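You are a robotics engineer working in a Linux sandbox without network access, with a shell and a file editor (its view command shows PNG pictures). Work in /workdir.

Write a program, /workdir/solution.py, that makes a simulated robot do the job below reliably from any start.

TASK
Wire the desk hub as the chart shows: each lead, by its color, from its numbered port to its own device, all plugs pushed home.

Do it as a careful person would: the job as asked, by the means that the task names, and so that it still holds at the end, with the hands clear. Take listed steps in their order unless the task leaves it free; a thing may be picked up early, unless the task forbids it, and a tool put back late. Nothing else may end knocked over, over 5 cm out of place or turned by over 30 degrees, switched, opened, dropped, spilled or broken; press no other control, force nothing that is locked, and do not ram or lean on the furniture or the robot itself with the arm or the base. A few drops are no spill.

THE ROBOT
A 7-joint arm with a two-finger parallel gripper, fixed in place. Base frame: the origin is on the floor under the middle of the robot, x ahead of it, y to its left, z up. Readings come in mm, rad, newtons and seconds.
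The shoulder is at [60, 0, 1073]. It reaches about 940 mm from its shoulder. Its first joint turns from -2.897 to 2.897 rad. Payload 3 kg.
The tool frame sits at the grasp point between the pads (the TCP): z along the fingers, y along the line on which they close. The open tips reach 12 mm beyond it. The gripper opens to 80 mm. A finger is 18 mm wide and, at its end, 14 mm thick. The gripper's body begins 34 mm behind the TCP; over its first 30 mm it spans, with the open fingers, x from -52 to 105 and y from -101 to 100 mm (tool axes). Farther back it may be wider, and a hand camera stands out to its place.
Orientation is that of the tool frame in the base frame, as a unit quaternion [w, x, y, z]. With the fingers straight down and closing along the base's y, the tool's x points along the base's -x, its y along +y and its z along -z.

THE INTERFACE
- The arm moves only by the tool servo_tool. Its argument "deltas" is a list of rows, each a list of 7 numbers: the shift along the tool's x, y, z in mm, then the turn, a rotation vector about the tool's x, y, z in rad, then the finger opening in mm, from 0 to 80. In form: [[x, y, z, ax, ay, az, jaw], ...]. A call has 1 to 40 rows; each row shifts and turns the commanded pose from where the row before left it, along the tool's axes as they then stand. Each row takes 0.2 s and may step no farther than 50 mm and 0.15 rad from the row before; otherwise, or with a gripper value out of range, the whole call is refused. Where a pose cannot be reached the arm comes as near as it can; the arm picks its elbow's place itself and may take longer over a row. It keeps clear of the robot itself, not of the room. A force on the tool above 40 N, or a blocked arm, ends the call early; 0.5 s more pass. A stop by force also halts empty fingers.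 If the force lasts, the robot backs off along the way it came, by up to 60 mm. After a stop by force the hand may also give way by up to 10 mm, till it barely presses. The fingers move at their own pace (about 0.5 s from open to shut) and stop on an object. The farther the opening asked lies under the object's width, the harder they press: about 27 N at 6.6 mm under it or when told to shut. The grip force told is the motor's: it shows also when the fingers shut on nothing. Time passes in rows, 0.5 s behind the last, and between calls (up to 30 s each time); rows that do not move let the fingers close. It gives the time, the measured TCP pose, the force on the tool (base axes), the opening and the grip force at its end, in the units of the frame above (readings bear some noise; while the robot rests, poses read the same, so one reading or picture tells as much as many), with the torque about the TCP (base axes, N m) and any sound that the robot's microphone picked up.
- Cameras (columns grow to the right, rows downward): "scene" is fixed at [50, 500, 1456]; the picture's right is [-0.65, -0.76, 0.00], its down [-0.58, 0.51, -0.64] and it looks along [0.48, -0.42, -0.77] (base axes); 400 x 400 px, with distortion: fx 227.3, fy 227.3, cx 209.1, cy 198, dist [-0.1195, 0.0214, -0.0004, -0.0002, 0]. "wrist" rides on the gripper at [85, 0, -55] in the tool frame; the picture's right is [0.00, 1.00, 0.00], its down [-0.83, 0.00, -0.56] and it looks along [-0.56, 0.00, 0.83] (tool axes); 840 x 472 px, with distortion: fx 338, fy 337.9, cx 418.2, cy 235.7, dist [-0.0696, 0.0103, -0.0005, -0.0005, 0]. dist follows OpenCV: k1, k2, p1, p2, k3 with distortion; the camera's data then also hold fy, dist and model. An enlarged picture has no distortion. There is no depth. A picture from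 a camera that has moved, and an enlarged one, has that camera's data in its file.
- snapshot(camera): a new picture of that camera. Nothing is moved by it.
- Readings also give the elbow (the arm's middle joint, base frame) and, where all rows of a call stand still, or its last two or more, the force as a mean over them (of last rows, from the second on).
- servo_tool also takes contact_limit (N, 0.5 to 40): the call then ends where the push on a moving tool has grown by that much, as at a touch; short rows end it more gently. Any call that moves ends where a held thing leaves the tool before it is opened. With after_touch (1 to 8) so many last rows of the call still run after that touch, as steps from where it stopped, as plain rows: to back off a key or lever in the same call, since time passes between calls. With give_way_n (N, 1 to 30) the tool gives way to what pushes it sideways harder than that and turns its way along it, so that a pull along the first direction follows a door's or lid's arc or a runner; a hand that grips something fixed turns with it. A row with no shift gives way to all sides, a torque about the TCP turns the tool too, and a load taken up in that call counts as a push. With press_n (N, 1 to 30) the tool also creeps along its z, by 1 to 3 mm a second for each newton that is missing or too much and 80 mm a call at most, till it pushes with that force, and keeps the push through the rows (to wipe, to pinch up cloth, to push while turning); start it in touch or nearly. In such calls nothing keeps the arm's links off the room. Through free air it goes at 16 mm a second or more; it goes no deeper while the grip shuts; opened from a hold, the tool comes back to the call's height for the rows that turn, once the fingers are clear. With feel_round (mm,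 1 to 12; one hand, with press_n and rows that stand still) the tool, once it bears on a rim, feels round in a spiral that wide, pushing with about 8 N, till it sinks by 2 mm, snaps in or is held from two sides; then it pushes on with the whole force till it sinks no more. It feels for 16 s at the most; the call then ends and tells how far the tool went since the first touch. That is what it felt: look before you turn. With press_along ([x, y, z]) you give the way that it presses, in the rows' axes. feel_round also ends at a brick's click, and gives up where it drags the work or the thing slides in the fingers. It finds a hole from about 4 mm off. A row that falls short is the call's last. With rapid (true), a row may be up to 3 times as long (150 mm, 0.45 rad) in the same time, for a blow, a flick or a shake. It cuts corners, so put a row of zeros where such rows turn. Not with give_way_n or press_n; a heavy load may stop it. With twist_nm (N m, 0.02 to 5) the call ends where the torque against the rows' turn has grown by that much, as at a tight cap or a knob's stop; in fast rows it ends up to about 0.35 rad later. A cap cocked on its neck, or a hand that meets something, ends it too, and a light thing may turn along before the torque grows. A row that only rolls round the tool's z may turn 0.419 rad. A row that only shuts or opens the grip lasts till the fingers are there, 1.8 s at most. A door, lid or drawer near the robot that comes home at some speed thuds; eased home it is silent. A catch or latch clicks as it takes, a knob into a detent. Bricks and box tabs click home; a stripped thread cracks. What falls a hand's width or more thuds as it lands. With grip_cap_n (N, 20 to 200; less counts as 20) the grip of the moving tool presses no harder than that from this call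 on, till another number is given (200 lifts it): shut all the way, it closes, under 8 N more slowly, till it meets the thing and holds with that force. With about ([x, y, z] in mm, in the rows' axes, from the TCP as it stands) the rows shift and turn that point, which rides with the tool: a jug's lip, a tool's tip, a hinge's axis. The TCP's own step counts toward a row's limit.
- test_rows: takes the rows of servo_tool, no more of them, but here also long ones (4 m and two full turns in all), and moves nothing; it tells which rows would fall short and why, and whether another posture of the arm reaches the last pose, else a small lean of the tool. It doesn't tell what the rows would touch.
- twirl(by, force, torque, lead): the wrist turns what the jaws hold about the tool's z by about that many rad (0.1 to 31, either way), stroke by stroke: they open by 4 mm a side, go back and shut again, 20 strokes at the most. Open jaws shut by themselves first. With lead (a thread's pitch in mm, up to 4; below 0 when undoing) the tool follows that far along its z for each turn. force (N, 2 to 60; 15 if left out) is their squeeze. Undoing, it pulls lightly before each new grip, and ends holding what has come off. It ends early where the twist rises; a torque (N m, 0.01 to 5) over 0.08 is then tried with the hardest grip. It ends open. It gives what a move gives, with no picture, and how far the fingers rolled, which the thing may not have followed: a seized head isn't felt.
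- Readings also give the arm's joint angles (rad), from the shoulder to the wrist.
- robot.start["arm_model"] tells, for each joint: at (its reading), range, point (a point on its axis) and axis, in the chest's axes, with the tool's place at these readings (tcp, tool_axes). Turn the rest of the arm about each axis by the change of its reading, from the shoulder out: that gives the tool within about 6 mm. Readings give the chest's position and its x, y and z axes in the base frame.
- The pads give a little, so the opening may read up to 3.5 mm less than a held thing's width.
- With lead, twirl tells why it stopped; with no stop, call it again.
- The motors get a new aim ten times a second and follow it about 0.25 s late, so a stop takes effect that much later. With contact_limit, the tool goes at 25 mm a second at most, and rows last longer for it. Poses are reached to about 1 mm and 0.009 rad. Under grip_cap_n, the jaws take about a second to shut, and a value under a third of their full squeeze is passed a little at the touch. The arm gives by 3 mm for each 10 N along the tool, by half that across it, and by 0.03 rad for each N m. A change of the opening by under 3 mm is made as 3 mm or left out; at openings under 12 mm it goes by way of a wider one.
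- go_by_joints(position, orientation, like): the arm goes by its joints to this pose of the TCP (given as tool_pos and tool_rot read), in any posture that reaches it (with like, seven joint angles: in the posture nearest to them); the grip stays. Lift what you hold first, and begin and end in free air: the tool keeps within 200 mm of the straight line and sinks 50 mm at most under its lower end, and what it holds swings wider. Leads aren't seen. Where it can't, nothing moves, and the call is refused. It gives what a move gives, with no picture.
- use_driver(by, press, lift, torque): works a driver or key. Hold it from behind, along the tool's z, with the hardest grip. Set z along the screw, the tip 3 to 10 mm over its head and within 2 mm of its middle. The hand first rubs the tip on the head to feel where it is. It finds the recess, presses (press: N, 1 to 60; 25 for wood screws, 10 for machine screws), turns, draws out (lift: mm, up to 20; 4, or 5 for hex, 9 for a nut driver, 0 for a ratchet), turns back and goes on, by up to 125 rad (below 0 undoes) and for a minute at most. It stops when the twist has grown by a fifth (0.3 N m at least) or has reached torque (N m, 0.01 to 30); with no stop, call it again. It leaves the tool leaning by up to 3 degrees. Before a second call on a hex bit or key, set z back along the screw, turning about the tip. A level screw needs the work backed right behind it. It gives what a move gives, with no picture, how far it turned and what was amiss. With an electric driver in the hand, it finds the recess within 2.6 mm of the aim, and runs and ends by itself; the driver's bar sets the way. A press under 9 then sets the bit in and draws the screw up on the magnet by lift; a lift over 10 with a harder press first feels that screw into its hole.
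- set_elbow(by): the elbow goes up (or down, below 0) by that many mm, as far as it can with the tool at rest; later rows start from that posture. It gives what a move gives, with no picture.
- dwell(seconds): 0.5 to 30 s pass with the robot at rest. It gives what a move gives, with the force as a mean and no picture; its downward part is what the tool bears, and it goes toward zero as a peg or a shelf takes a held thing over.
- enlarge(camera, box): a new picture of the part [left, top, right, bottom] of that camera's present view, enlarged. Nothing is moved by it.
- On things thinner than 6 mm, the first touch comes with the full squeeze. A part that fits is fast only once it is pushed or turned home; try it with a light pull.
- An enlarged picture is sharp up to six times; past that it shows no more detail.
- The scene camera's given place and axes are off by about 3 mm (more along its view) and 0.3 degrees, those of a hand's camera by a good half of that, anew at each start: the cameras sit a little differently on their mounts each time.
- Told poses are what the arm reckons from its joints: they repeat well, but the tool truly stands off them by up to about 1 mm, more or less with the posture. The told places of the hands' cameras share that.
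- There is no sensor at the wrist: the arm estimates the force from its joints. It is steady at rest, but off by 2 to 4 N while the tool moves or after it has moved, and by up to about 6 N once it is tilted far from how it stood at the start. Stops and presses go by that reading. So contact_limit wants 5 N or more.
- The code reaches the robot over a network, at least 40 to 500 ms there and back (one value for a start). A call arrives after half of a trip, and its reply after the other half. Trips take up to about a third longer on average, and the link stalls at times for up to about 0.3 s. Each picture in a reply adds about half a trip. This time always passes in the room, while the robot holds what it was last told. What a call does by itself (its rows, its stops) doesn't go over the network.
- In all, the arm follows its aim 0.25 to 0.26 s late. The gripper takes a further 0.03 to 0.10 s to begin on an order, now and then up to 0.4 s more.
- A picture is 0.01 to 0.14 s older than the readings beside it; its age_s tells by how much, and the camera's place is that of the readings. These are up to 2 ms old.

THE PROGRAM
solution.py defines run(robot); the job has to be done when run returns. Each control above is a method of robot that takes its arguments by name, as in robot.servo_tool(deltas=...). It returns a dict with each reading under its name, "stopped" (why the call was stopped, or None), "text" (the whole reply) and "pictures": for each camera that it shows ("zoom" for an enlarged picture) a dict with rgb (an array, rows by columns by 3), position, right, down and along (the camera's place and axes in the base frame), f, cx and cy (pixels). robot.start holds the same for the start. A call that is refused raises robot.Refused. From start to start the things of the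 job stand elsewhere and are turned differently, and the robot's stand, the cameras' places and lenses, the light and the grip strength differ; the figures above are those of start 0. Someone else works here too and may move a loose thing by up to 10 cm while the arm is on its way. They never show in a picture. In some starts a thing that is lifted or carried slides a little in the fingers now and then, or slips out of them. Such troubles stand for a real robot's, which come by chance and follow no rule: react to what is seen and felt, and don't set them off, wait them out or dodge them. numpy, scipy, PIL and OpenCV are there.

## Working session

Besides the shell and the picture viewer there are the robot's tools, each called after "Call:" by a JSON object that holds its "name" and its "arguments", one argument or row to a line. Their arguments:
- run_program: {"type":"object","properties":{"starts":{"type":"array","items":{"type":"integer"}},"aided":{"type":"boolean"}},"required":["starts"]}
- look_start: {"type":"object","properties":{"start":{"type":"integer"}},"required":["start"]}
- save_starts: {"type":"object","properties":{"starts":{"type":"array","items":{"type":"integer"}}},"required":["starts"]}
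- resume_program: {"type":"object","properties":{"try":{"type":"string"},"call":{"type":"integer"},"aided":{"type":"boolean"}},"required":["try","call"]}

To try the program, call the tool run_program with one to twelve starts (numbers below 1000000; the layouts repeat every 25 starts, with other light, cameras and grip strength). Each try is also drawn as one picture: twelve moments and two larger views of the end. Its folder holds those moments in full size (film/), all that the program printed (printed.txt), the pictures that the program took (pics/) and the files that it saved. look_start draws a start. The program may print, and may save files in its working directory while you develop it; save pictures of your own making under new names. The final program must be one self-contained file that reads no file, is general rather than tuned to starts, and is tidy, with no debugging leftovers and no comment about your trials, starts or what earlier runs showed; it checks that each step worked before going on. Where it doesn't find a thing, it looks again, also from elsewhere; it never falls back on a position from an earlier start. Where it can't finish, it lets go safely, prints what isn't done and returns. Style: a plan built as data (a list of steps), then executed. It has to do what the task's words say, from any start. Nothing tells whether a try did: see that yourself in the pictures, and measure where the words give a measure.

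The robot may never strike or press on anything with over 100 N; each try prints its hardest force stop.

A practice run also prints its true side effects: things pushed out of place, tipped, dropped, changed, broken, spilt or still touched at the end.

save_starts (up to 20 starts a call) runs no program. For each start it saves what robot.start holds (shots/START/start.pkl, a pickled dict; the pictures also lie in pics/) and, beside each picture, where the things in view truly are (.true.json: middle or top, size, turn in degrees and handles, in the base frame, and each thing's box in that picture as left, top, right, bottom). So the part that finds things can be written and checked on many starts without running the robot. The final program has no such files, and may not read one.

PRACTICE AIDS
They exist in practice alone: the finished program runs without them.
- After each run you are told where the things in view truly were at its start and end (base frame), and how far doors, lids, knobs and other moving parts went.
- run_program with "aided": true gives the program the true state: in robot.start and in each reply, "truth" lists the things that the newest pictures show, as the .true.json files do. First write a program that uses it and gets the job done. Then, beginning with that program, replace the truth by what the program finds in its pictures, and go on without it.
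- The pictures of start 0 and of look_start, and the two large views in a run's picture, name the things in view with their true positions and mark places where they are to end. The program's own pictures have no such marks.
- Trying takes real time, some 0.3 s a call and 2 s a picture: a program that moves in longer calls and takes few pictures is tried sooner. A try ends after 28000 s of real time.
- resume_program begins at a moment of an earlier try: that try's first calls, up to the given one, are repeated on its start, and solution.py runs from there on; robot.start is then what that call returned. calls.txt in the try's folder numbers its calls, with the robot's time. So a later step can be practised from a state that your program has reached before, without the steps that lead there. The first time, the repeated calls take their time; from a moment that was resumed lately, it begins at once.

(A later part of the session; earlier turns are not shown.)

```bash
cd /workdir && cat src/a_base.py src/e_arm.py src/f_grip.py
```

```text
"""Wire the desk hub as its chart shows, with the hand camera and a two-finger gripper."""
import re
from collections import Counter, defaultdict
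from copy import copy
from dataclasses import dataclass, replace
from functools import cache
from itertools import combinations, permutations, product

import cv2
import numpy as np
from scipy import ndimage
from scipy.optimize import least_squares, linear_sum_assignment, minimize
from scipy.spatial.distance import cdist
from scipy.spatial.transform import Rotation

UP = np.array([0.0, 0.0, 1.0])
SHOULDER = np.array([60.0, 0.0, 1073.0])
WRIST_BACK, WRIST_ASIDE = 207.0, 88.0  # The wrist's centre, behind the TCP and off the tool's axis.
UPPER_ARM, FOREARM = 326.6, 392.8
MOST_WRIST_BEND = 0.33  # How far the tool can point outward from the forearm's line.
LEAST_STRETCH, MOST_STRETCH = 270.0, 692.0  # Its usable distance from the shoulder.
MOST_AZIMUTH = 1.88  # Farther to the left stands the robot's camera mast.
# Azimuth, radius, height and tilt of the hand on its way from behind that mast over its top.
WAY_OVER_MAST = [(2.4, 450, 1120, 10), (2.85, 450, 1150, 15), (2.85, 350, 1760, 110), (1.7, 350, 1760, 110),
                 (1.3, 450, 1450, 60), (1.3, 400, 1063, 10)]
DESK_Z = 740.0  # Usual desk height; refined from the sockets.

# The hub and its devices stand in a row with their faces in one plane. Rig axes, in mm:
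# x into the faces, y to the left, z up from the desk, the origin under the hub's face.
SOCKET_Z = 36.0
BOX_DEPTH = 66.0
HUB_HALF_WIDTH, HUB_HEIGHT, DEVICE_HALF_WIDTH = 110.0, 72.0, 35.0
DIGIT_ROW_X = 14.0
WORK_LOW, WORK_HIGH = (-350.0, -381.0), (0.0, 520.0)  # Corners of the part of the desk that is searched.

BODY_LENGTH, PLUG_HEIGHT, RELIEF_LENGTH, CORD_LENGTH = 29.5, 11.0, 14.0, 370.0
LEG_LENGTH = 212.0  # From a loose plug's front to the bend in the middle of its cord.
PLUG_WIDTHS = {"wide": 17.0, "small": 14.0}
MAP_CELL, MAP_HEIGHTS = 1.5, np.array([2.0, 5, 8, 11, 14, 18, 22, 26, 30, 34, 38])
CORD_STEP = 5.0

# The chart leans back behind the hub. Its lines run from a row of device tiles, in the order
# in which the devices stand, down to a dark bar with the port numbers.
CHART_LEAN = np.radians(14)
CHART_BAR = (126.0, 147.0, 24.0)  # Half width, height of its middle, half height.
CHART_PORT_ENDS, CHART_DEVICE_ENDS = (42.0, 179.0), (67.3, 247.0)  # Pitch and height of the line ends.

HUES = dict(zip(("red", "orange", "yellow", "green", "blue"), np.radians([2.5, 22.5, 46.5, 128, -138])))
SATURATIONS = dict(zip(HUES, (0.6, 0.6, 0.6, 0.42, 0.52)))
COLORS = [*HUES, "white"]

FINGER_THICKNESS = 14.0
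PAD_GIVE = 1.0  # The opening reads so much less than a held plug's width.
CARRY_Z = 88.0  # The TCP's height while it carries a plug over the other cords.
HIGH_Z = 190.0  # Its height where the trailing cord would sweep other plugs along.
ASIDE_Z = 30.0  # Its height while it sets a plug aside.
OVER_CORDS = 4.5  # So much higher the fingertips stay to take a plug beside a cord that lies on the desk.
TUG = 9.0  # The most, in newtons, that a cord is pulled.
CORD_OPENING = 16.0
TILTS = (4, 9, 14, 20, 25, 29)  # Of the fingers on a plug, in degrees.

CAMERA_PLACE = np.array([85.0, 0.0, -55.0])  # In tool axes.
MOUNT_SPREAD = np.array([1.5, 1.5, 2.5, 0.003, 0.003, 0.003])  # Doubt about the camera's seat, in its axes.
HAND_BOX = [300, 260, 540, 440]  # The part of the wrist picture that shows a held plug.
EDGE_BLOOM = 0.4  # A held plug's edges show so much too high.
FINGER_BAND = 0.24  # Tangent of the angle below the wrist camera's axis where the fingertips begin.


@dataclass(frozen=True)
class Socket:
    name: str
    y: float
    size: tuple  # Width and height of the dark opening.
    box_height: float
    end: str  # Which plug of a lead it takes.
    tip: float  # Length of that plug's metal tip.

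    @property
    def centre(self):
        return np.array([0.0, self.y, SOCKET_Z])

    @property
    def plug_width(self):
        return PLUG_WIDTHS[self.end]


PORTS = [Socket(f"port {n}", 119.0 - 34 * n, (12.6, 5.0), HUB_HEIGHT, "wide", 9.0) for n in range(1, 7)]
DEVICES = [
    Socket("DRIVE", 341.0, (9.4, 3.8), 105.0, "small", 6.5),
    Socket("CARDS", 253.0, (9.4, 3.8), 70.0, "small", 6.5),
    Socket("LIGHT", 165.0, (6.4, 6.4), 82.0, "small", 10.0),
    Socket("MIC", -165.0, (9.4, 3.8), 77.0, "small", 6.5),
    Socket("VIDEO", -253.0, (9.4, 3.8), 70.0, "small", 6.5),
    Socket("FAN", -341.0, (6.4, 6.4), 125.0, "small", 10.0),
]
SOCKETS = PORTS + DEVICES
BOXES = [(0.0, HUB_HALF_WIDTH, HUB_HEIGHT)] + [(d.y, DEVICE_HALF_WIDTH, d.box_height) for d in DEVICES]


# ---------------------------------------------------------------- geometry


def turn_about(axis, angle):
    return Rotation.from_rotvec(np.eye(3)[axis] * angle).as_matrix()


def wrap(angle):
    return (angle + np.pi) % (2 * np.pi) - np.pi


def heading(vectors):
    return np.arctan2(vectors[..., 1], vectors[..., 0])


def unit(yaws):
    return np.stack([np.cos(yaws), np.sin(yaws)], -1)


def grid(*axes):
    return np.stack(np.meshgrid(*axes, indexing="ij"), -1)


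@dataclass(frozen=True)
class Pose:
    p: np.ndarray
    R: np.ndarray

    def __matmul__(self, other):
        return Pose(self.p + self.R @ other.p, self.R @ other.R)

    def inverse(self):
        return Pose(-self.R.T @ self.p, self.R.T)

    def apply(self, points):
        return np.asarray(points, float) @ self.R.T + self.p

    def shifted(self, x=0.0, y=0.0, z=0.0):
        return Pose(self.p + [x, y, z], self.R)

    @property
    def yaw(self):
        return np.arctan2(-self.R[0, 1], self.R[1, 1])


def level_pose(p, yaw=0.0):
    return Pose(np.array(p, float), turn_about(2, yaw))


def small_pose(values):
    return Pose(np.array(values[:3], float), Rotation.from_rotvec(values[3:6]).as_matrix())


STILL = level_pose([0, 0, 0])


def hand_pose(p, yaw=0.0, tilt=0.0):
    """Fingers down and leaning toward the heading yaw by tilt degrees, the camera behind them."""
    return Pose(np.array(p, float), turn_about(2, yaw) @ turn_about(1, np.pi - np.radians(tilt)))


def hand_round_base(azimuth, radius, height, tilt):
    return hand_pose([SHOULDER[0] + radius * np.cos(azimuth), radius * np.sin(azimuth), height], azimuth, tilt)


class View:
    """A picture with its camera."""

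    def __init__(self, picture):
        self.rgb = np.asarray(picture["rgb"], np.float32)
        axes = np.array([picture["right"], picture["down"], picture["along"]], float).T
        self.pose = Pose(np.array(picture["position"], float), Rotation.from_matrix(axes).as_matrix())
        self.focal = np.array([picture["f"], picture.get("fy", picture["f"])], float)
        self.centre = np.array([picture["cx"], picture["cy"]], float)
        self.dist = np.array(picture.get("dist", np.zeros(5)), float)

    def project(self, points):
        """Pixels of points; those behind the camera or far off its axis land outside the picture."""
        q = (np.asarray(points, float) - self.pose.p) @ self.pose.R
        depth = np.maximum(q[..., 2], 1e-3)
        x, y = np.clip(q[..., 0] / depth, -9, 9), np.clip(q[..., 1] / depth, -9, 9)
        k1, k2, p1, p2, k3 = self.dist
        r2 = x * x + y * y
        gain = 1 + r2 * (k1 + r2 * (k2 + r2 * k3))
        u = x * gain + 2 * p1 * x * y + p2 * (r2 + 2 * x * x)
        v = y * gain + p1 * (r2 + 2 * y * y) + 2 * p2 * x * y
        pixels = np.stack([u, v], -1) * self.focal + self.centre
        return np.where((r2 < 4)[..., None], pixels, -1e3)

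    def rays(self, pixels):
        flat = (np.asarray(pixels, float).reshape(-1, 1, 2) - self.centre) / self.focal
        ideal = cv2.undistortPoints(flat, np.eye(3), self.dist)[:, 0]
        return (np.c_[ideal, np.ones(len(ideal))] @ self.pose.R.T).reshape(np.shape(pixels)[:-1] + (3,))

    def inside(self, pixels):
        rows, cols = self.rgb.shape[:2]
        return ((pixels >= 0) & (pixels <= [cols - 1, rows - 1])).all(-1)

    def clear(self, pixels):
        """Which pixels lie in the picture and short of the band that the fingers reach into."""
        return self.inside(pixels) & (pixels[..., 1] < self.centre[1] + FINGER_BAND * self.focal[1])

    def moved(self, frame=None, mount=None):
        """The same picture in another frame, or with its camera corrected in its own axes."""
        view = copy(self)
        view.pose = (frame or STILL).inverse() @ self.pose @ (mount or STILL)
        return view

    def sample(self, points, image=None):
        return sample(self.rgb if image is None else image, self.project(points))

    def log_gray(self, blur=0.6):
        return np.log(cv2.GaussianBlur(self.rgb.mean(2), (0, 0), blur) + 6)


def sample(image, pixels, method=cv2.INTER_LINEAR):
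    """Values of an image at an array of sub-pixel places; zero outside it."""
    flat = pixels.reshape(-1, 2).astype(np.float32)
    count, cols = len(flat), 4096
    padded = np.zeros((-(-count // cols) * cols, 2), np.float32)
    padded[:count] = flat
    values = cv2.remap(image, padded.reshape(-1, cols, 2), None, method)
    return values.reshape(-1, *image.shape[2:])[:count].reshape(pixels.shape[:-1] + image.shape[2:])


# ---------------------------------------------------------------- the arm


def between(a, b, share):
    spin = Rotation.from_matrix(b.R @ a.R.T).as_rotvec()
    return Pose(a.p + share * (b.p - a.p), Rotation.from_rotvec(share * spin).as_matrix() @ a.R)


def apart(a, b):
    """Distance and angle between two poses."""
    return np.linalg.norm(a.p - b.p), Rotation.from_matrix(a.R @ b.R.T).magnitude()


class Arm:
    """Absolute moves and pictures, in a frame of choice, on top of the robot's relative rows."""

    def __init__(self, robot):
        self.robot = robot
        self.reading = robot.start
        self.frame, self.mount = STILL, STILL
        self.jaw = float(np.clip(robot.start["width"], 0, 80))
        self.sounds = Counter()
        self._aim = self._measured()  # Estimate of the commanded pose, in the base frame.

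    def _measured(self):
        w, x, y, z = self.reading["tool_rot"]
        return Pose(np.array(self.reading["tool_pos"], float), Rotation.from_quat([x, y, z, w]).as_matrix())

    @property
    def pose(self):
        return self.frame.inverse() @ self._measured()

    @property
    def aim(self):
        return self.frame.inverse() @ self._aim

    @property
    def force(self):
        return self.frame.R.T @ np.array(self.reading["force"], float)

    @property
    def width(self):
        return self.reading["width"]

    def _shoulder_from_wrist(self, pose):
        """How far the shoulder would be behind the wrist along the tool's axis, and off that axis."""
        *across, along = (self.frame @ pose).inverse().apply(SHOULDER)
        return -along - WRIST_BACK, np.hypot(*across) - WRIST_ASIDE

    def stretch(self, pose):
        return np.hypot(*self._shoulder_from_wrist(pose))

    def reaches(self, pose, spare=0.0):
        """Whether the arm gets to a pose with its elbow up, clear of the mast and of its wrist's stops."""
        hand, stretch = self.frame @ pose, self.stretch(pose)
        if not LEAST_STRETCH < stretch < MOST_STRETCH - spare:
            return False
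        behind, aside = self._shoulder_from_wrist(pose)
        forearm = np.arccos((FOREARM ** 2 + stretch ** 2 - UPPER_ARM ** 2) / (2 * FOREARM * stretch))
        azimuth = heading(hand.apply([0, 0, -WRIST_BACK]) - SHOULDER)
        return (forearm - np.arctan2(aside, behind) < MOST_WRIST_BEND and azimuth < MOST_AZIMUTH
                and -2.6 < wrap(azimuth - hand.yaw) < 1.9)

    def _take(self, reading):
        self.reading = reading
        self.sounds.update(re.findall("snap|pop", str(reading.get("heard"))))
        if reading["stopped"]:
            self._aim = self._measured()
        return not reading["stopped"]

    def push(self, *poses, step=30.0, **options):
        """Command a path once, in rows of at most step mm; False if it was stopped."""
        rows = []
        for pose in poses:
            start, goal = self._aim, self.frame @ pose
            distance, angle = apart(start, goal)
            count = int(max(distance / step, angle / 0.1)) + 1
            for i in range(count):
                row = between(start, goal, i / count).inverse() @ between(start, goal, (i + 1) / count)
                rows.append([*row.p, *Rotation.from_matrix(row.R).as_rotvec(), self.jaw])
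            self._aim = goal
        rows = np.array(rows).tolist()
        return all(self._take(self.robot.servo_tool(deltas=rows[i:i + 40], **options)) for i in range(0, len(rows), 40))

    def move(self, *poses, within=3.0, **options):
        """Follow a free path; True if the tool ends within so many mm of its last pose."""
        for path in (poses, poses[-1:], poses[-1:]):
            if not self.push(*path, **options):
                return False
            distance, angle = apart(self.pose, poses[-1])
            self._aim = between(self._aim, self._measured(), 1.0 if distance > 1.6 or angle > 0.02 else 0.4)
            if distance <= within and angle <= 0.03:
                return True
        return False

    def hop(self, hand):
        """Go by the joints to a base-frame pose, with the elbow up if that can be; False if there is no way."""
        azimuth = heading(hand.p - SHOULDER)
        like = [azimuth, 0.3, 0.0, 2.2, 0.0, 0.7, np.clip(wrap(azimuth - hand.yaw + 0.75) - 0.75, -3.5, 2.0)]
        x, y, z, w = Rotation.from_matrix(hand.R).as_quat()
        for posture in ({"like": like}, {}):
            try:
                self._take(self.robot.go_by_joints(position=hand.p.tolist(), orientation=[w, x, y, z], **posture))
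            except self.robot.Refused:
                continue
            self._aim = self._measured()
            return True
        return False

    def travel(self, pose):
        """Go through free air, in hops short enough to stay near the straight line; True if it got there."""
        start, goal = self._measured(), self.frame @ pose
        distance, angle = apart(start, goal)
        count = int(max(distance / 240, angle / 1.0)) + 1
        for i in range(count):
            hand = between(start, goal, (i + 1) / count)
            if not self.hop(hand):
                self.move(self.frame.inverse() @ hand)
        return apart(self.pose, pose)[0] < 5

    def leave_mast(self):
        """An arm that starts far to the left may have its forearm behind the mast, and must then go over it."""
        if heading(self._measured().p - SHOULDER) > 1.75 and not self.hop(hand_round_base(1.6, 430, 1070, 10)):
            for waypoint in WAY_OVER_MAST:
                self.hop(hand_round_base(*waypoint))

    def feel_round(self, force):
        """Press toward the faces and feel for a hole."""
        along = (self.aim.R.T @ [1, 0, 0]).tolist()
        self._take(self.robot.servo_tool(deltas=[[0, 0, 0, 0, 0, 0, self.jaw]] * 5, press_n=force, press_along=along,
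                                         feel_round=4.5))

    def set_jaw(self, opening):
        self.jaw = float(opening)
        self.push(self.aim)

    def picture(self, box=None):
        """A base-frame view of the wrist camera, enlarged if a box is given."""
        if box is None:
            return View(self.robot.snapshot(camera="wrist")["pictures"]["wrist"])
        return View(self.robot.enlarge(camera="wrist", box=box)["pictures"]["zoom"])

    def look(self, box=None):
        return self.picture(box).moved(self.frame, self.mount)


# ---------------------------------------------------------------- choosing a grip


@dataclass(frozen=True)
class Hold:
    """Where the TCP is in a plug's axes: so far behind its front, so far above its axis, tilted by degrees.

    A shallow hold takes only the plug's upper half, so the fingertips stay above cords that lie beside it.
    """
    back: float
    above: float
    tilt: float
    yaw: float = 0.0
    shallow: bool = False

    @property
    def hand(self):
        return hand_pose([-self.back, 0, self.above], self.yaw, self.tilt)

    def dipped(self, dip):
        """The hold that this one comes to on a plug that lies nose down by an angle."""
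        x, _, z = np.array([-self.back, 0, self.above]) @ turn_about(1, dip)
        return replace(self, back=-x, above=z, tilt=self.tilt + np.degrees(dip))


def deepest(tilt):
    """The TCP's height with the fingertips just over the desk."""
    return 12 * np.cos(np.radians(tilt)) + 9 * abs(np.sin(np.radians(tilt))) + 0.9


def desk_hold(back, tilt, yaw=0.0, shallow=False):
    return Hold(back, deepest(tilt) - PLUG_HEIGHT / 2 + OVER_CORDS * shallow, tilt, yaw, shallow)


def on_desk(pose):
    return level_pose([*pose.p[:2], PLUG_HEIGHT / 2], pose.yaw)


def hand_points(opening):
    """Points all over the hand and between its fingers, in tool axes."""
    parts = [grid([-20, -10, 0, 10, 20], np.linspace(-101, 101, 21), [-34, -50, -66, -82]),
             grid([-52, -40, -27], [-17, 0, 17], [-45, -57, -70, -82]),
             grid([-44, 44], [-44, 0, 44], [-108, -135, -160]),
             grid([77, 95, 107], [-12, 12], [-48, -77])]
    for z, outer in ((12, 14), (2, 14), (-8, 15), (-16, 24), (-24, 34), (-32, 42)):
        parts.append(grid([-9, 0, 9], np.linspace(-1, 1, 9) * (opening / 2 + outer), [z]))
    return np.vstack([part.reshape(-1, 3) for part in parts])


def clearance(hand, opening, seated=()):
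    """The hand's least distance from the boxes and from the plugs that sit in these sockets."""
    x, y, z = hand.apply(hand_points(opening)).T
    gaps = [np.max([-x, np.abs(y - middle) - half, z - height], 0) for middle, half, height in BOXES]
    gaps += [np.max([-x - 45, np.abs(y - s.y) - s.plug_width / 2, z - SOCKET_Z - 6], 0) + 2 for s in seated]
    return np.min(gaps)


def has_access(arm, hand, opening, seated):
    """Whether the hand can come straight down to a pose."""
    return arm.reaches(hand) and all(clearance(hand.shifted(z=z), opening, seated) >= 4 for z in (0, 15, 30))


def crowding(hand, opening, clutter):
    """How much of the clutter the fingers would meet or come close to on their way down to a pose."""
    tips = level_pose(hand.apply([0, 0, 12]), hand.yaw)
    x, y, z = tips.inverse().apply(clutter).T
    lean = -z * (tips.R[:, 0] @ hand.R[:, 2])
    lengthwise = np.maximum(x - np.maximum(lean, 0), np.minimum(lean, 0) - x) - 9
    gaps = np.maximum(lengthwise, np.abs(y) - opening / 2 - np.interp(z, [20, 44], [FINGER_THICKNESS, 42]))
    return np.interp(gaps, [-1, 0, 5], [1, 0.3, 0]).sum() * MAP_CELL ** 2 / 10


def seat_pose(arm, socket, hold, margin=3.0):
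    """A plug's pose in a socket, or None where the hand can't put it there with this hold.

    A round plug is rolled about its axis where that brings it within reach.
    """
    for roll in range(0, 31, 2) if socket.size[0] == socket.size[1] else [0]:
        seat = Pose(socket.centre, turn_about(0, np.sign(socket.y) * np.radians(roll)))
        if arm.stretch(seat.shifted(x=margin) @ hold.hand) < MOST_STRETCH:
            fits = hold.tilt < 35 and clearance(level_pose(socket.centre) @ hold.hand, socket.plug_width) >= margin
            return seat if fits else None
    return None


def can_take(arm, plug_pose, socket, seated=()):
    """Whether a plug that lies free at this pose can be gripped so that it goes into its socket."""
    holds = (desk_hold(back, tilt) for back, tilt in product((20, 28), TILTS))
    return any(has_access(arm, plug_pose @ hold.hand, 24, seated) and seat_pose(arm, socket, hold) for hold in holds)


def grip_options(width, dip, shallow_cost):
    """Each hold and opening for a plug, with what it costs on a bare desk."""
    for back, tilt, degrees, gap in product((15, 17, 20, 23, 26, 28, 30), TILTS, (0, -12, 12, -26, 26), (6, 10, 14)):
        cost = max((back - 20) / 5, (20 - back) / 3) * (1 + abs(degrees) / 26) + abs(degrees) / 6 + (14 - gap) / 8
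        yaw = np.radians(degrees)
        opening = (width + 18 * abs(np.sin(yaw))) / np.cos(yaw) + gap
        yield cost + abs(tilt + np.degrees(dip) - 20) / 10, desk_hold(back, tilt, yaw), opening
        if back < 25:
            yield cost + shallow_cost + abs(tilt - 9) / 12, desk_hold(back, tilt, yaw, shallow=True), opening


def choose_grip(arm, plug_pose, options, clutter, bulky, seated, drawback):
    """The best option, given each hold's drawback for its purpose: hold, opening and crowding (endless if there is none)."""
    raised = clutter[clutter[:, 2] > 2 * OVER_CORDS]

    def crowd_of(hold, opening):
        hand = plug_pose @ hold.hand
        if not hold.shallow:
            return crowding(hand, opening, clutter) + crowding(hand, opening, bulky)
        between_fingers = crowding(hand, opening - 2 * FINGER_THICKNESS, raised)
        return 0.1 * crowding(hand, opening, raised) + 0.4 * between_fingers + 2 * crowding(hand, opening, bulky)

    drawback = cache(drawback)
    grips = [(cost + drawback(replace(hold, yaw=0.0)), hold, opening, crowd_of(hold, opening)) for cost, hold, opening in options]
    for cost, hold, opening, crowd in sorted(grips, key=lambda grip: grip[0] + 3 * grip[3]):
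        if cost < np.inf and has_access(arm, plug_pose @ hold.hand, opening, seated):
            return hold, opening, crowd
    return None, 0.0, np.inf


def is_covered(plug, hold, clutter):
    """Whether a cord lies over the plug in front of the fingers."""
    x, y, _ = plug.pose.inverse().apply(clutter).T
    return ((x > -hold.back) & (x < 10) & (np.abs(y) < plug.width / 2)).sum() > 3


# ---------------------------------------------------------------- freeing a plug


@dataclass(frozen=True)
class Pull:
    """A way to move a plug that can't well be gripped: where the hand takes its cord and where it lets go."""
    cost: float
    start: Pose
    end: Pose


def place_costs(desk, middles):
    """How ill a plug with its middle at these places, whichever way it points, could be taken."""
    x, y = np.moveaxis(middles, -1, 0)
    astray = np.max([x + 120, -250 - x, -320 - y, y - 400], 0)
    taut = np.maximum(desk.span(middles) - CORD_LENGTH + 20, 0)
    return np.maximum(48 - desk.room(middles), 0) ** 2 / 60 + np.maximum(astray, 0) / 3 + taut ** 2 / 200


def swung(middle, other_end):
    """The pose that a loose plug takes at a place: it turns away from the lead's other end as the cord gets tauter."""
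    away = (middle - other_end)[:2]
    bend = np.arccos(min(np.linalg.norm(away) / (CORD_LENGTH + 100), 1))
    yaw = np.sign(away[1]) * max(abs(heading(away)) - bend, 0)
    return pose_about(middle, np.clip(yaw, -1.5, 1.5))


def free_place(arm, desk, socket, hold, seated):
    """A good place near the hand to lay its plug down, or None."""
    middles = grid(np.arange(-230, -90, 10), np.arange(-320, 401, 10), [PLUG_HEIGHT / 2]).reshape(-1, 3)
    costs = place_costs(desk, middles[:, :2]) + np.linalg.norm(middles - arm.pose.p, axis=1) / 80
    places = (swung(middle, desk.fellow.p) if desk.fellow else pose_about(middle, 0) for middle in middles[np.argsort(costs)[:80]])
    return next((place for place in places
                 if has_access(arm, place @ hold.hand, 28, seated) and can_take(arm, place, socket, seated)), None)


def choose_stretch(arm, desk, socket, hold, seated):
    """Three poses of the held plug in line with its cord: as near as it is now, with the cord taut, and laid down."""
    anchor = cord_start(desk.fellow)
    away = cord_start(arm.pose @ hold.hand.inverse()) - anchor

    def in_line(yaw, span):
        return level_pose([*anchor + (span + BODY_LENGTH + RELIEF_LENGTH) * unit(yaw), PLUG_HEIGHT / 2], yaw)

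    def cost(option):
        yaw, span = option
        return place_costs(desk, middle_of(in_line(yaw, span))[:2]) + 3 * abs(yaw - heading(away)) - span / 30

    for yaw, span in sorted(product(np.radians(np.arange(-130, 131, 4)), CORD_LENGTH - np.arange(5, 150, 15)), key=cost)[:200]:
        poses = [in_line(yaw, length) for length in (min(np.linalg.norm(away), span), CORD_LENGTH + 40, span)]
        if all(has_access(arm, pose @ hold.hand, 28, seated) for pose in poses) and can_take(arm, poses[-1], socket, seated):
            return poses
    return None


def crossings(desk, starts, ends, margin):
    """For what length straight ways come within a margin of the other leads."""
    ways = starts + (ends - starts) * np.linspace(0, 1, 40)[:, None, None]
    seen = (ways > WORK_LOW).all(-1)
    return ((desk.room(ways) < margin) & seen).mean(0) * np.linalg.norm(ends - starts, axis=-1)


def hand_on_cord(place, yaw, tilt):
    return hand_pose([*place - 12 * np.sin(np.radians(tilt)) * unit(yaw), deepest(tilt)], yaw, tilt)


def pull_options(desk, cord, index, middle):
    """Where a cord, held at one of its places, may be drawn: the cost, the end of the way and the plug's turn.

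    The plug, with its middle at the given place, trails like a rod.
    """
    shifts = grid(*[np.arange(-232.5, 233, 15)] * 2).reshape(-1, 2)
    distances, ends, rod = np.linalg.norm(shifts, axis=1), cord[index] + shifts, middle - cord[index]
    length = np.linalg.norm(rod)
    skew = wrap(heading(rod) - heading(-shifts))
    turns = 2 * np.arctan(np.tan(skew / 2) * np.exp(-distances / length)) - skew
    middles = ends + length * unit(heading(rod) + turns)
    slack = CORD_LENGTH - index * CORD_STEP - desk.span(ends)
    costs = (place_costs(desk, middles) + distances / 40 + np.abs(skew) + np.maximum(60 - slack, 0) / 10
             + crossings(desk, cord[index], ends, 20) / 10 + crossings(desk, middle, middles, 6) / 15)
    possible = ((np.abs(skew) < 1.8) & (distances > 35) & (ends[:, 0] < -60) & (crossings(desk, cord[index], ends, 12) == 0)
                & ((slack > 25) | (desk.span(ends) < desk.span(cord[index]))))
    return [(costs[i], ends[i], turns[i]) for i in np.argsort(costs) if possible[i]][:25]


def choose_pull(arm, desk, plug_pose, cord, seated, tried, limit):
    """The best way to free a plug by pulling its cord; None if none costs less than the limit."""
    best = None
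    for index in range(3, min(len(cord) - 2, 45), 2):
        place, along = cord[index], heading(cord[index - 2] - cord[index + 2])
        clutter = desk.round_cord(cord[max(index - 7, 0):index + 8])
        hands = [hand_on_cord(place, yaw, tilt) for tilt in (0, 12, -12) for yaw in (along, along + np.pi)]
        hands = [hand for hand in hands if has_access(arm, hand, CORD_OPENING, seated)]
        if not hands or not desk.lies_flat(place):
            continue
        repeats = sum(np.exp(-np.sum((old - place) ** 2) / 300) for old in tried)
        base = index / 8 + 3 * crowding(hands[0], CORD_OPENING + 6, clutter) + 4 * repeats
        for cost, end, turn in pull_options(desk, cord, index, middle_of(plug_pose)[:2]) if base < limit else ():
            if base + cost >= limit:
                break
            pulls = (Pull(base + cost, hand, hand_on_cord(end, hand.yaw + turn, tilt))
                     for tilt in (0, 14, -14, -25) for hand in hands if max(abs(hand.yaw), abs(hand.yaw + turn)) < 2.2)
            pull = next((pull for pull in pulls if has_access(arm, pull.end, CORD_OPENING, seated)), None)
            if pull:
                limit, best = pull.cost, pull
    return best
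```

```bash
cd /workdir && sed -n 318,345p src/g_job.py && cat src/d3_map.py src/d2_hand.py src/z_dev.py && cat t25.py t27.py build.sh ed.py
```

```text
        plug, looks = self.locate(step)
        if plug and np.linalg.norm(middle_of(plug.pose) - middle_of(place)) < 18:
            return True
        taken = self.take(step, plug, looks,
                          lambda hold: 0 if has_access(self.arm, place @ hold.hand, 28, self.filled) else np.inf)
        if taken:
            self.lay_down(step, taken[0], place, ASIDE_Z)
        return False

    def connect(self, step):
        """One attempt at a connection: take the plug and push it home, or else bring it to a better place."""
        plug, looks = self.locate(step)
        taken = self.take(step, plug, looks, lambda hold: 0 if seat_pose(self.arm, step.socket, hold.dipped(plug.dip)) else 6)
        if not taken:
            return False
        hold, place = taken
        if not self.plug_in(step, hold.dipped(plug.dip)):
            desk = DeskMap(looks, step.color, plug, self.other_end(step))
            self.lay_down(step, hold, free_place(self.arm, desk, step.socket, hold, self.filled) or place, CARRY_Z)
            return False
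        self.seated.add(step)
        del self.plugs[step.plug]
        self.let_go(step.socket.plug_width + 5)
        return True

    # Getting at a plug.

    def take(self, step, plug, looks, drawback):


# ---------------------------------------------------------------- mapping the cords


def desk_round(place, reach):
    """The corners of the searched part of the desk within reach of a place."""
    return np.maximum(place[:2] - reach, WORK_LOW), np.minimum(place[:2] + reach, WORK_HIGH)


def cord_start(plug_pose):
    return plug_pose.apply([-BODY_LENGTH - RELIEF_LENGTH, 0, 0])[:2]


class DeskMap:
    """What lies on or over the desk round a lead that is to be taken; its plug, if known, is left out.

    The lead's other plug has the pose fellow, if that is known.
    """

    def __init__(self, looks, color, plug, fellow, low=WORK_LOW, high=WORK_HIGH):
        self.plug, self.fellow, self.low = plug, fellow, np.array(low)
        points = grid(*(np.arange(a, b, MAP_CELL) for a, b in zip(low, high)), MAP_HEIGHTS)
        own = COLORS.index(color)
        votes = np.zeros((len(COLORS) + 3, *points.shape[:-1]), np.uint8)  # Unseen, bare, the plug, then each color.
        for look in looks:
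            off_plug = np.ones_like(look.known)
            if plug:
                blank_out(off_plug, look.view, plug.pose, plug_parts(plug.width, 2.0))
            masks = [cv2.dilate(look.masks[name], np.ones((3, 3))) for name in COLORS]
            layers = [np.zeros_like(off_plug), off_plug * (np.max(masks, 0) < 0.5), (1 - off_plug) / 2]
            layers += [mask * off_plug if name in (color, "white") else mask for name, mask in zip(COLORS, masks)]
            labels = np.uint8(np.where(look.known > 0.5, np.argmax(layers, 0), 0))
            labels = sample(labels, look.view.project(points), cv2.INTER_NEAREST)
            votes += labels == np.arange(len(votes)).reshape(-1, 1, 1, 1)
        empty, colored = votes[1] + votes[2] * (MAP_HEIGHTS > PLUG_HEIGHT), votes[3:]
        taken = (colored >= 2) & (4 * empty <= colored.sum(0))
        if plug:
            x, y, z = np.moveaxis(plug.pose.inverse().apply(points), -1, 0)
            taken &= ~((x < 1) & (x > -BODY_LENGTH - 1) & (np.abs(y) < plug.width / 2 + 1) & (z < PLUG_HEIGHT / 2 + 1))
        self.places = points[:, :, 0, :2]
        self.own, self.foreign = taken[own], np.delete(taken, own, 0).any(0)
        in_sight = sum(look.view.sample(points[:, :, 0], look.known) > 0.5 for look in looks) >= 2
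        at_fellow = np.linalg.norm(self.places - middle_of(fellow)[:2], axis=-1) < 20 if fellow else False
        things = ndimage.binary_opening(self.foreign.any(-1) | self.own.any(-1) & at_fellow, np.ones((2, 2)))
        self._room = np.float32(ndimage.distance_transform_edt(np.pad(in_sight & ~things, 1))[1:-1, 1:-1] * MAP_CELL)

    def _at(self, image, places):
        return sample(np.float32(image), ((places - self.low) / MAP_CELL)[..., ::-1])

    def _tops(self, taken):
        return np.c_[self.places[taken.any(-1)], (taken[taken.any(-1)] * MAP_HEIGHTS).max(-1)]

    def room(self, places):
        """How far these places are from the other leads and plugs, and from what can't be seen."""
        return self._at(self._room, places)

    def span(self, places):
        """How far these places are from where the cord leaves the lead's other plug."""
        return np.linalg.norm(places - (cord_start(self.fellow) if self.fellow else places), axis=-1)

    def round_plug(self):
        """The tops of all that is near the plug, but for the cord right behind it, and of its bulky parts alone."""
        x, y = np.moveaxis((self.places - self.plug.pose.p[:2]) @ turn_about(2, self.plug.pose.yaw)[:2, :2], -1, 0)
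        own = self.own.copy()
        own[(x < -BODY_LENGTH) & (x > -75) & (np.abs(y) < 1 - x / 8), :5] = False
        taken = (own | self.foreign) & (np.hypot(x, y) < 100)[..., None]
        bulky = ndimage.binary_opening(taken[..., 1:3].all(-1), np.ones((4, 4)))
        return self._tops(taken), self._tops(taken & bulky[..., None])

    def round_cord(self, stretch):
        """The tops of all that is near a stretch of the lead's cord, but for that stretch."""
        near = np.abs(self.places - stretch.mean(0)).max(-1) < 60
        own = self.own & near[..., None]
        own[near, :5] &= np.linalg.norm(self.places[near][:, None] - stretch, axis=-1).min(1)[:, None] > 8
        return self._tops(own | self.foreign & near[..., None])

    def lies_flat(self, places):
        return self._at(cv2.blur(np.float32(self.own[..., :2].any(-1)), (3, 3)), places) > 0.6

    def trace(self, plug_pose):
        """The course of the lead's cord, a place each CORD_STEP, from one of its plugs on as far as it shows."""
        layers = ((self.own[..., :2], 1.0), (self.own, 0.75), (self.foreign, 0.4))
        shown = np.max([weight * cv2.GaussianBlur(np.float32(taken.any(-1)), (0, 0), 1.3) for taken, weight in layers], 0)
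        turns = np.radians([-22, -12, -5, 0, 5, 12, 22])
        paths, yaws = cord_start(plug_pose)[None, None], np.array([plug_pose.yaw + np.pi])
        scores, best = np.zeros(1), (0.0, paths[0])
        for _ in range(round(CORD_LENGTH / CORD_STEP)):
            yaws = yaws[:, None] + turns
            places = paths[:, -1, None] + CORD_STEP * unit(yaws)
            fresh = (np.linalg.norm(places[:, :, None] - paths[:, None, :-3], axis=-1) > 6).all(-1)
            scores = (scores[:, None] + fresh * self._at(shown, places) - 0.42 - 2 * turns ** 2).ravel()
            places, yaws, order = places.reshape(-1, 2), yaws.ravel(), np.argsort(-scores)
            firsts = np.unique(np.c_[places / 2, yaws / 0.15].round()[order], axis=0, return_index=True)[1]
            keep = order[np.sort(firsts)[:250]]
            paths = np.concatenate([paths[keep // len(turns)], places[keep, None]], 1)
            scores, yaws = scores[keep], yaws[keep]
            best = max(best, (scores[0], paths[0]), key=lambda entry: entry[0])
        return best[1]

    def trace_back(self):
        """The likely pose of a hidden plug and the course of its cord, from the lead's other plug."""
        cord = self.trace(self.fellow)
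        yaw = heading(cord[-1] - cord[-5]) if len(cord) > 4 else self.fellow.yaw + np.pi
        hidden = CORD_STEP * np.arange(1, CORD_LENGTH / CORD_STEP + 2 - len(cord))
        cord = np.vstack([cord, cord[-1] + hidden[:, None] * unit(yaw)])[::-1]
        return level_pose([*cord[0] + (BODY_LENGTH + RELIEF_LENGTH) * unit(yaw), 0], yaw), cord


def fit_held_plug(view, color, socket, expected):
    """The pose of the plug between the fingers, from its edges in a close-up; None where they don't show."""
    rgb = cv2.GaussianBlur(view.rgb, (0, 0), 1.6) + 20
    hue, saturation = hue_and_saturation(rgb / np.median(rgb, (0, 1)))
    bright = np.log(rgb.min(-1))
    tinted = np.cos(2 * wrap(hue - HUES[color]).clip(-1, 1)) * saturation if color in HUES else bright / 2
    tinted = (tinted / 0.13 - 0.3).clip(0, 1) if color in HUES else tinted
    tinted_or_glaring = np.maximum(tinted, view.rgb.max(-1) > 235)
    off_socket = np.ones_like(bright)
    blank_out(off_socket, view, level_pose(socket.centre), [grid([0], [-12, 12], [-socket.size[1] / 2 - 2.2, 12]).reshape(-1, 3)])

    def edge(axis, side):
        step = np.tanh(np.linalg.norm(np.gradient(np.log(rgb), axis=axis), axis=-1) / 0.05)
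        falls = [-side * np.gradient(cv2.GaussianBlur(np.float32(image), (0, 0), 4), axis=axis)
                 for image in (tinted_or_glaring, tinted, bright)]
        return step * np.maximum((10 * falls[0]).clip(0.08, 1), (8 * np.maximum(*falls[1:])).clip(0, 0.35))

    half, rear, top = socket.plug_width / 2, 1.5 - BODY_LENGTH, PLUG_HEIGHT / 2
    edges = [(edge(0, 1) * (0.3 + 0.7 * off_socket), grid([-1.3], np.linspace(2.5 - half, half - 2.5, 5), [top])),
             (edge(0, -1), grid([rear], [2 - half, 3.5 - half, half - 3.5, half - 2], [-top]))]
    for side in (-1, 1):
        edges.append((edge(1, side), np.array([[rear, side * half, z] for z in (-3, -1, 1, 3)]
                                              + [[x, side * (half - 0.4), top - 1.3] for x in (-3, -6)])))
    best, steps = np.zeros(4), np.array([1.5, 0.35, 0.35, np.radians(1)])
    for reach in ((8, 6, 22, 15), (4, 4, 4, 4), (4, 4, 4, 4)):
        *shifts, pitches = (middle + step * np.arange(-n, n + 1) for middle, step, n in zip(best, steps, reach))
        shifts = grid(*shifts).reshape(-1, 3)
        strengths = np.array([[view.sample(expected.apply(shifts[:, None] + points.reshape(-1, 3) @ turn_about(1, pitch).T),
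                                           slope).mean(-1) for slope, points in edges] for pitch in pitches])
        scores = np.sqrt(strengths).mean(1) - 0.006 * np.linalg.norm(shifts, axis=1) - 0.3 * np.abs(pitches)[:, None]
        i, j = np.unravel_index(scores.argmax(), scores.shape)
        best, steps = np.r_[shifts[j], pitches[i]], steps / 3
    fit_held_plug.info = best, strengths[i, :, j]
    return expected @ Pose(best[:3] - [0, 0, EDGE_BLOOM], turn_about(1, best[3])) if strengths[i, :, j].min() > 0.02 else None


# ================= development logging (not part of the final program)
import pickle, time, traceback
_run = run


def run(robot):
    out = open('log.txt', 'w'); data = []; st = dict(n=0, job=None, truth={})
    np.set_printoptions(precision=1, suppress=True, linewidth=250)
    def P(*a): print(*a, file=out); out.flush()
    def fmt(v):
        if isinstance(v, Pose): return f'{v.p}@{np.degrees(v.yaw):.0f}'
        if isinstance(v, Plug): return f'Plug({v.color} {fmt(v.pose)} w{v.width:.1f} m{v.misfit:.3f} roll{np.degrees(np.arcsin(v.pose.R[2,1])):.0f} pitch{np.degrees(np.arcsin(v.pose.R[2,0])):.0f})'
        if isinstance(v, Hold): return f'Hold(b{v.back:.1f} a{v.above:.1f} t{v.tilt:.1f} y{np.degrees(v.yaw):.0f}{"S" * v.shallow})'
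        if isinstance(v, SetAside): return f'{fmt(v.step)} to {fmt(v.place)}'
        if isinstance(v, Pull): return f'[{fmt(v.start)} {fmt(v.end)}] cost {v.cost:.1f}'
        if callable(v): return ''
        if isinstance(v, Connect): return v.color + '>' + v.socket.name.replace(' ', '')
        if isinstance(v, Socket): return v.name
        if isinstance(v, np.ndarray): return str(v) if v.size < 7 else f'arr{v.shape}'
        if isinstance(v, (list, tuple)): return '[' + ' '.join(fmt(x) for x in v[:24]) + ']'
        if isinstance(v, dict): return '{' + ' '.join(f'{fmt(k)}:{fmt(x)}' for k, x in v.items()) + '}'
        if isinstance(v, (LeadView, View)): return f'v{getattr(getattr(v, "view", v), "n", "")}'
        if isinstance(v, (Job, Arm, DeskMap)): return ''
        if isinstance(v, (float, np.floating)): return f'{v:.2f}'
        return str(v)
    class Proxy:
        def __getattr__(self, name):
            f = getattr(robot, name)
            if name in ('start', 'Refused'): return f
            def call(**kw):
                try: r = f(**kw)
                except robot.Refused as e:
                    P('      REFUSED', name, e); raise
                st['n'] += 1; arm = st['job'].arm
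                for t in r.get('truth') or []: st['truth'][t['name']] = (st['n'], t)
                if 'tool_pos' in r:
                    F = arm.frame.R.T @ r['force']; p = arm.frame.inverse().apply(r['tool_pos'])
                    opts = {k: v for k, v in kw.items() if k in ('contact_limit', 'feel_round', 'press_n')}
                    q = np.array(r['joint angles'])
                    if name != 'go_by_joints' or r['stopped'] or r.get('heard') or abs(q[2]) > .8:
                        P(f"      #{st['n']} t{r['clock']:.0f} {name[:5]} p{p} F{F} w{r['width']} {opts or ''} {r.get('heard') or ''} {(r['stopped'] or '')[:110]}", f'q{q}' if abs(q[2]) > .8 else '')
                elif 'pictures' in r:
                    data.append(dict(n=st['n'], kind=name, frame=(arm.frame.p, arm.frame.R), mount=(arm.mount.p, arm.mount.R), tool=(arm.pose.p, arm.pose.R), width=arm.width, truth=r.get('truth'), ctx=dict(st.get('ctx', {}))))
                return r
            return call
    def draw(desk, plug, cord, hands, label, k=1.0):
        im = np.zeros(desk.own.shape[:2] + (3,), np.uint8) + np.uint8(np.clip(desk._room, 0, 48) * 1.2)[..., None]
        im[desk.foreign.any(-1)] = (150, 150, 150); im[desk.foreign[..., 4:].any(-1)] = (255, 255, 255); im[desk.own.any(-1)] = (160, 80, 0); im[desk.own[..., :2].any(-1)] = (255, 160, 0)
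        im = cv2.resize(im, None, fx=MAP_CELL * k, fy=MAP_CELL * k, interpolation=cv2.INTER_NEAREST)
        poly = lambda pts, c, cl=True: cv2.polylines(im, [np.int32(((np.asarray(pts)[..., :2] - desk.low) * k)[..., ::-1])], cl, c, 1)
        if cord is not None: poly(cord, (255, 0, 0), False)
        poly(plug.apply([[0, 8, 0], [0, -8, 0], [-29.5, -8, 0], [-29.5, 8, 0]]), (255, 0, 255))
        for (pose, o), c in zip(hands, ((0, 255, 0), (0, 200, 255))):
            for sg in (-1, 1): poly(pose.apply([[a, sg * b, 12] for a, b in ((-9, o / 2), (9, o / 2), (9, o / 2 + 14), (-9, o / 2 + 14))]), c)
        im = np.ascontiguousarray(im[::-1, ::-1]); cv2.putText(im, label, (4, im.shape[0] - 6), 0, .45, (255, 255, 0), 1)
        data.append(dict(n=st['n'], kind='map' if cord is not None else 'gripmap', png=cv2.imencode('.png', im[:, :, ::-1])[1]))
    def wrap_fn(owner, name):
        f = getattr(owner, name) if owner else globals()[name]
        def g(*a, **k):
            loud = name in LOUD
            if name == 'connect' and a[0].arm.reading['clock'] > 2200: raise TimeoutError('dev time limit')
            if name in ('connect', 'set_aside'): st['step'] = getattr(a[1], 'step', a[1])
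            if loud: P(f'{"" if name in ("connect", "set_aside") else "  "}> #{st["n"]} {name}', fmt(a))
            if name == 'plug_in': st['ctx'] = dict(color=a[1].color, socket=a[1].socket.name, hold=(a[2].back, a[2].above, a[2].tilt))
            try: r = f(*a, **k); extra = ''
            except Postponed:
                if name in ('connect', 'set_aside'): P(f'  < #{st["n"]} {name}  -> Postponed')
                raise
            if name == 'sight_socket':
                if len(a) > 2: P('    socket off', None if r is None else r - a[1].centre)
                return r
            if name == 'round_plug': st['desk'] = a[0]; return r
            if name == 'choose_pull':
                extra = f'limit {a[6]:.1f}'; sl = st.pop('slide', None); u = r or sl
                draw(a[1], a[2], a[3], [(h, 16 if r else 0) for h in ((u.start, u.end) if u else ())], f'{st["n"]} {fmt(st["step"])} pull {r and round(r.cost, 1)} slide {sl and round(sl.cost, 1)}')
            if name == 'choose_slide': st['slide'] = r
            if name == 'choose_grip':
                draw(st['desk'], a[1], None, [(a[1] @ r[0].hand, r[1])] if r[0] else [], f'{st["n"]} {fmt(st["step"])}')
            if name == 'stand_out':
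                P('    seat', a[1], a[2].name, np.round(raw[name].info, 2).tolist()); return r
            if name == 'fit_held_plug':
                b, s = raw[name].info; extra = f'slip {b[:3]} pitch {np.degrees(b[3]):.1f} edges {s.min():.2f}'
            P(f'  < #{st["n"]} {name}', fmt(a[1:3]) if name in ('note_plugs',) else '', '->', fmt(r), extra)
            if name == 'measure_rig': P('  rig', fmt(a[0].arm.frame), 'mount', a[0].arm.mount.p)
            if name == 'locate':
                nm = f'{a[1].color} {a[1].socket.end} plug'
                if nm in st['truth']:
                    n, t = st['truth'][nm]; fr = a[0].arm.frame
                    if r[0]: P(f'    truth #{n} in plug axes', r[0].pose.inverse().apply(fr.inverse().apply(t['centre'])), 'dyaw', round(np.degrees(wrap(np.radians(t.get('yaw', 0) + 90) - fr.yaw - r[0].pose.yaw)), 1), 'tilt', t.get('tilt'))
                    else: P(f'    truth #{n} at', fr.inverse().apply(t['centre']))
                if r[0]: data.append(dict(n=st['n'], kind='locate', color=a[1].color, plug=(r[0].pose.p, r[0].pose.R, r[0].width)))
            return r
        if owner: setattr(owner, name, g)
        else: raw[name] = f; g.__dict__ = f.__dict__; globals()[name] = g
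    LOUD = ('connect', 'plug_in', 'lay_down', 'survey', 'turn_over', 'reseat', 'draw_cord', 'set_aside', 'straighten'); raw = {}
    for name in ('find_rig', 'measure_rig', 'read_wiring', 'survey', 'note_plugs', 'locate', 'connect', 'grasp', 'is_still_there', 'draw_cord', 'way_over', 'lay_down', 'plug_in', 'push_home', 'check_seats', 'line_up', 'reseat', 'turn_over', 'carry', 'set_aside', 'straighten'):
        if hasattr(Job, name): wrap_fn(Job, name)
    wrap_fn(DeskMap, 'round_plug')
    for name in ('choose_grip', 'choose_pull', 'choose_slide', 'free_place', 'choose_stretch', 'is_covered', 'fit_held_plug', 'sight_socket', 'stand_out', 'spot_hub', 'search_rig', 'make_plan'):
        if name in globals(): wrap_fn(None, name)
    init = Job.__init__
    def init2(self, r): init(self, r); st['job'] = self
    Job.__init__ = init2
    pic = Arm.picture
    def pic2(self, box=None):
        v = pic(self, box); v.n = st['n']; return v
    Arm.picture = pic2
    t0 = time.process_time()
    try: _run(Proxy())
    except TimeoutError: print('DEV TIME LIMIT', [str(s) for s in st['job'].seated].__len__())
    except Exception:
        P(traceback.format_exc()); print('CRASH', traceback.format_exc()[-400:])
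    finally:
        P('cpu', time.process_time() - t0, 'sounds', dict(st['job'].arm.sounds)); pickle.dump(data, open('log.pkl', 'wb'))
from dev import *
# t25.py RUNDIR n color end fellow-socket seated... : replay choose_pull
run,n,color,end,fs=sys.argv[1],int(sys.argv[2]),*sys.argv[3:6]
E=pickle.load(open(f'runs/{run}/log.pkl','rb')); ns=[e['n'] for e in E if e['kind']=='snapshot' and e['n']<=n][-6:]
S={s.name.replace(' ',''):s for s in SOCKETS}; filled=[S[k] for k in sys.argv[6].split(',')]
looks=[LeadView(view_of(run,m),filled) for m in ns]; arm=FakeArm(Pose(*entry(run,ns[0])[1]['frame']))
loc=[e for e in E if e['kind']=='locate' and e['n']<=n][-1]; plug=Plug(color,Pose(*loc['plug'][:2]),loc['plug'][2],0)
desk=DeskMap(looks,color,plug,level_pose(S[fs].centre)); cord=desk.trace(plug.pose); print(ns,len(cord),cord[::4].round().tolist())
t=time.time(); p=choose_pull(arm,desk,plug.pose,cord,filled,[],np.inf); print(p and (p.cost,p.start.p,np.degrees(p.start.yaw),p.end.p,np.degrees(p.end.yaw)),time.time()-t)
for index in range(3,min(len(cord)-2,45),2):
    place,along=cord[index],heading(cord[index-2]-cord[index+2]); clutter=desk.round_cord(cord[max(index-7,0):index+8])
    hands=[hand_on_cord(place,yaw,tilt) for tilt in (0,12,-12) for yaw in (along,along+np.pi)]; ok=[h for h in hands if has_access(arm,h,CORD_OPENING,filled)]
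    o=pull_options(desk,cord,index,middle_of(plug.pose)[:2])
    print(index,place.round(),round(np.degrees(along)),len(ok),desk.lies_flat(place),round(crowding(hands[0],CORD_OPENING+6,clutter),1),len(o),o and (round(o[0][0],1),o[0][1].round()))
from dev import *
import re
# t27.py RUNs : grips with a raised cord between the fingers, and the zoom at the socket
ims=[]
for tag in sys.argv[1:]:
  for d in sorted(glob.glob(f'runs/{tag}_start*')):
    run=d[5:]; L=open(d+'/log.txt').read().split('\n'); E=pickle.load(open(d+'/log.pkl','rb')); filled=[]; S={s.name.replace(' ',''):s for s in SOCKETS}
    for i,l in enumerate(L):
        if m:=re.match(r'> #\d+ (?:connect|set_aside) \[ (\w+)>(\w+)',l): color,sock=m[1],S[m[2]]; kind=l.split()[2][0]
        if 'connect  -> True' in l: filled.append(sock)
        if m:=re.search(r'#(\d+) locate .*\[(v[v\d ]+)\]',l): n=int(m[1]); ns=[int(v[1:]) for v in m[2].split()]
        m=re.search(r'choose_grip.*Hold\(b(\S+) a(\S+) t(\S+) y(-?\d+)(S?)\) (\S+) (\S+)\]',l)
        if not m or float(m[7])<1: continue
        j=next((j for j in range(i+1,len(L)) if L[j].startswith('> #')),len(L)); block='\n'.join(L[i:j])
        if 'plug_in [' not in block and 'lay_down [' not in block: continue
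        hold=Hold(float(m[1]),float(m[2]),float(m[3]),np.radians(float(m[4])),bool(m[5])); opening=float(m[6])
        loc=[e for e in E if e['kind']=='locate' and e['n']==n][0]; plug=Plug(color,Pose(*loc['plug'][:2]),loc['plug'][2],0)
        looks=[LeadView(view_of(run,k),filled) for k in ns]; desk=DeskMap(looks,color,plug,None,*desk_round(middle_of(plug.pose),110))
        clutter,bulky=desk.round_plug(); raised=clutter[clutter[:,2]>9]; hand=on_desk(plug.pose)@hold.hand
        x,y,z=level_pose(hand.apply([0,0,5]),plug.pose.yaw).inverse().apply(raised).T
        rows=[((np.abs(x-a)<3)&(np.abs(y)<opening/2+2)).sum() for a in (-9,-3,3,9)]
        nxt='\n'.join(L[i:next((k for k in range(j+1,len(L)) if 'locate' in L[k]),len(L))]); z=re.search(r'#(\d+) fit_held',block)
        print(run[:3],run[9:],n,kind,color,sock.name,'crowd',m[7],'S'*hold.shallow,rows,'cov'*('is_covered  -> True' in block),'OK' if 'connect  -> True' in block else 'x','POP'*(' pop' in nxt))
        if z and min(rows)>0:
            im=view_of(run,int(z[1])).rgb[::-1,::-1]; im=cv2.resize(im,None,fx=300/im.shape[1],fy=300/im.shape[1],interpolation=cv2.INTER_AREA); cv2.putText(im,f'{run[:3]}:{run[9:]}:{n} {min(rows)}',(2,14),0,.5,(255,0,255),2); ims.append(im)
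montage(ims,5,rot=False)
#!/bin/bash
# build.sh [final]
cd /workdir; cat src/a_base.py src/b_rig.py src/b2_fit.py src/c_chart.py src/d_leads.py src/d2_hand.py src/d3_map.py src/e_arm.py src/f_grip.py src/g_job.py > solution.py
[ "$1" = final ] || cat src/z_dev.py >> solution.py
python3 -c "import ast;ast.parse(open('solution.py').read())" && wc -l solution.py
def sub(f,a,b):
    f='/workdir/src/'+f; s=open(f).read(); assert s.count(a)==1,(f,a,s.count(a)); open(f,'w').write(s.replace(a,b))
def cut(f,a,b,new):
    f='/workdir/src/'+f; s=open(f).read(); assert s.count(a)==1,(f,a); i=s.index(a); j=s.index(b,i) if b else len(s); open(f,'w').write(s[:i]+new+s[j:])
```

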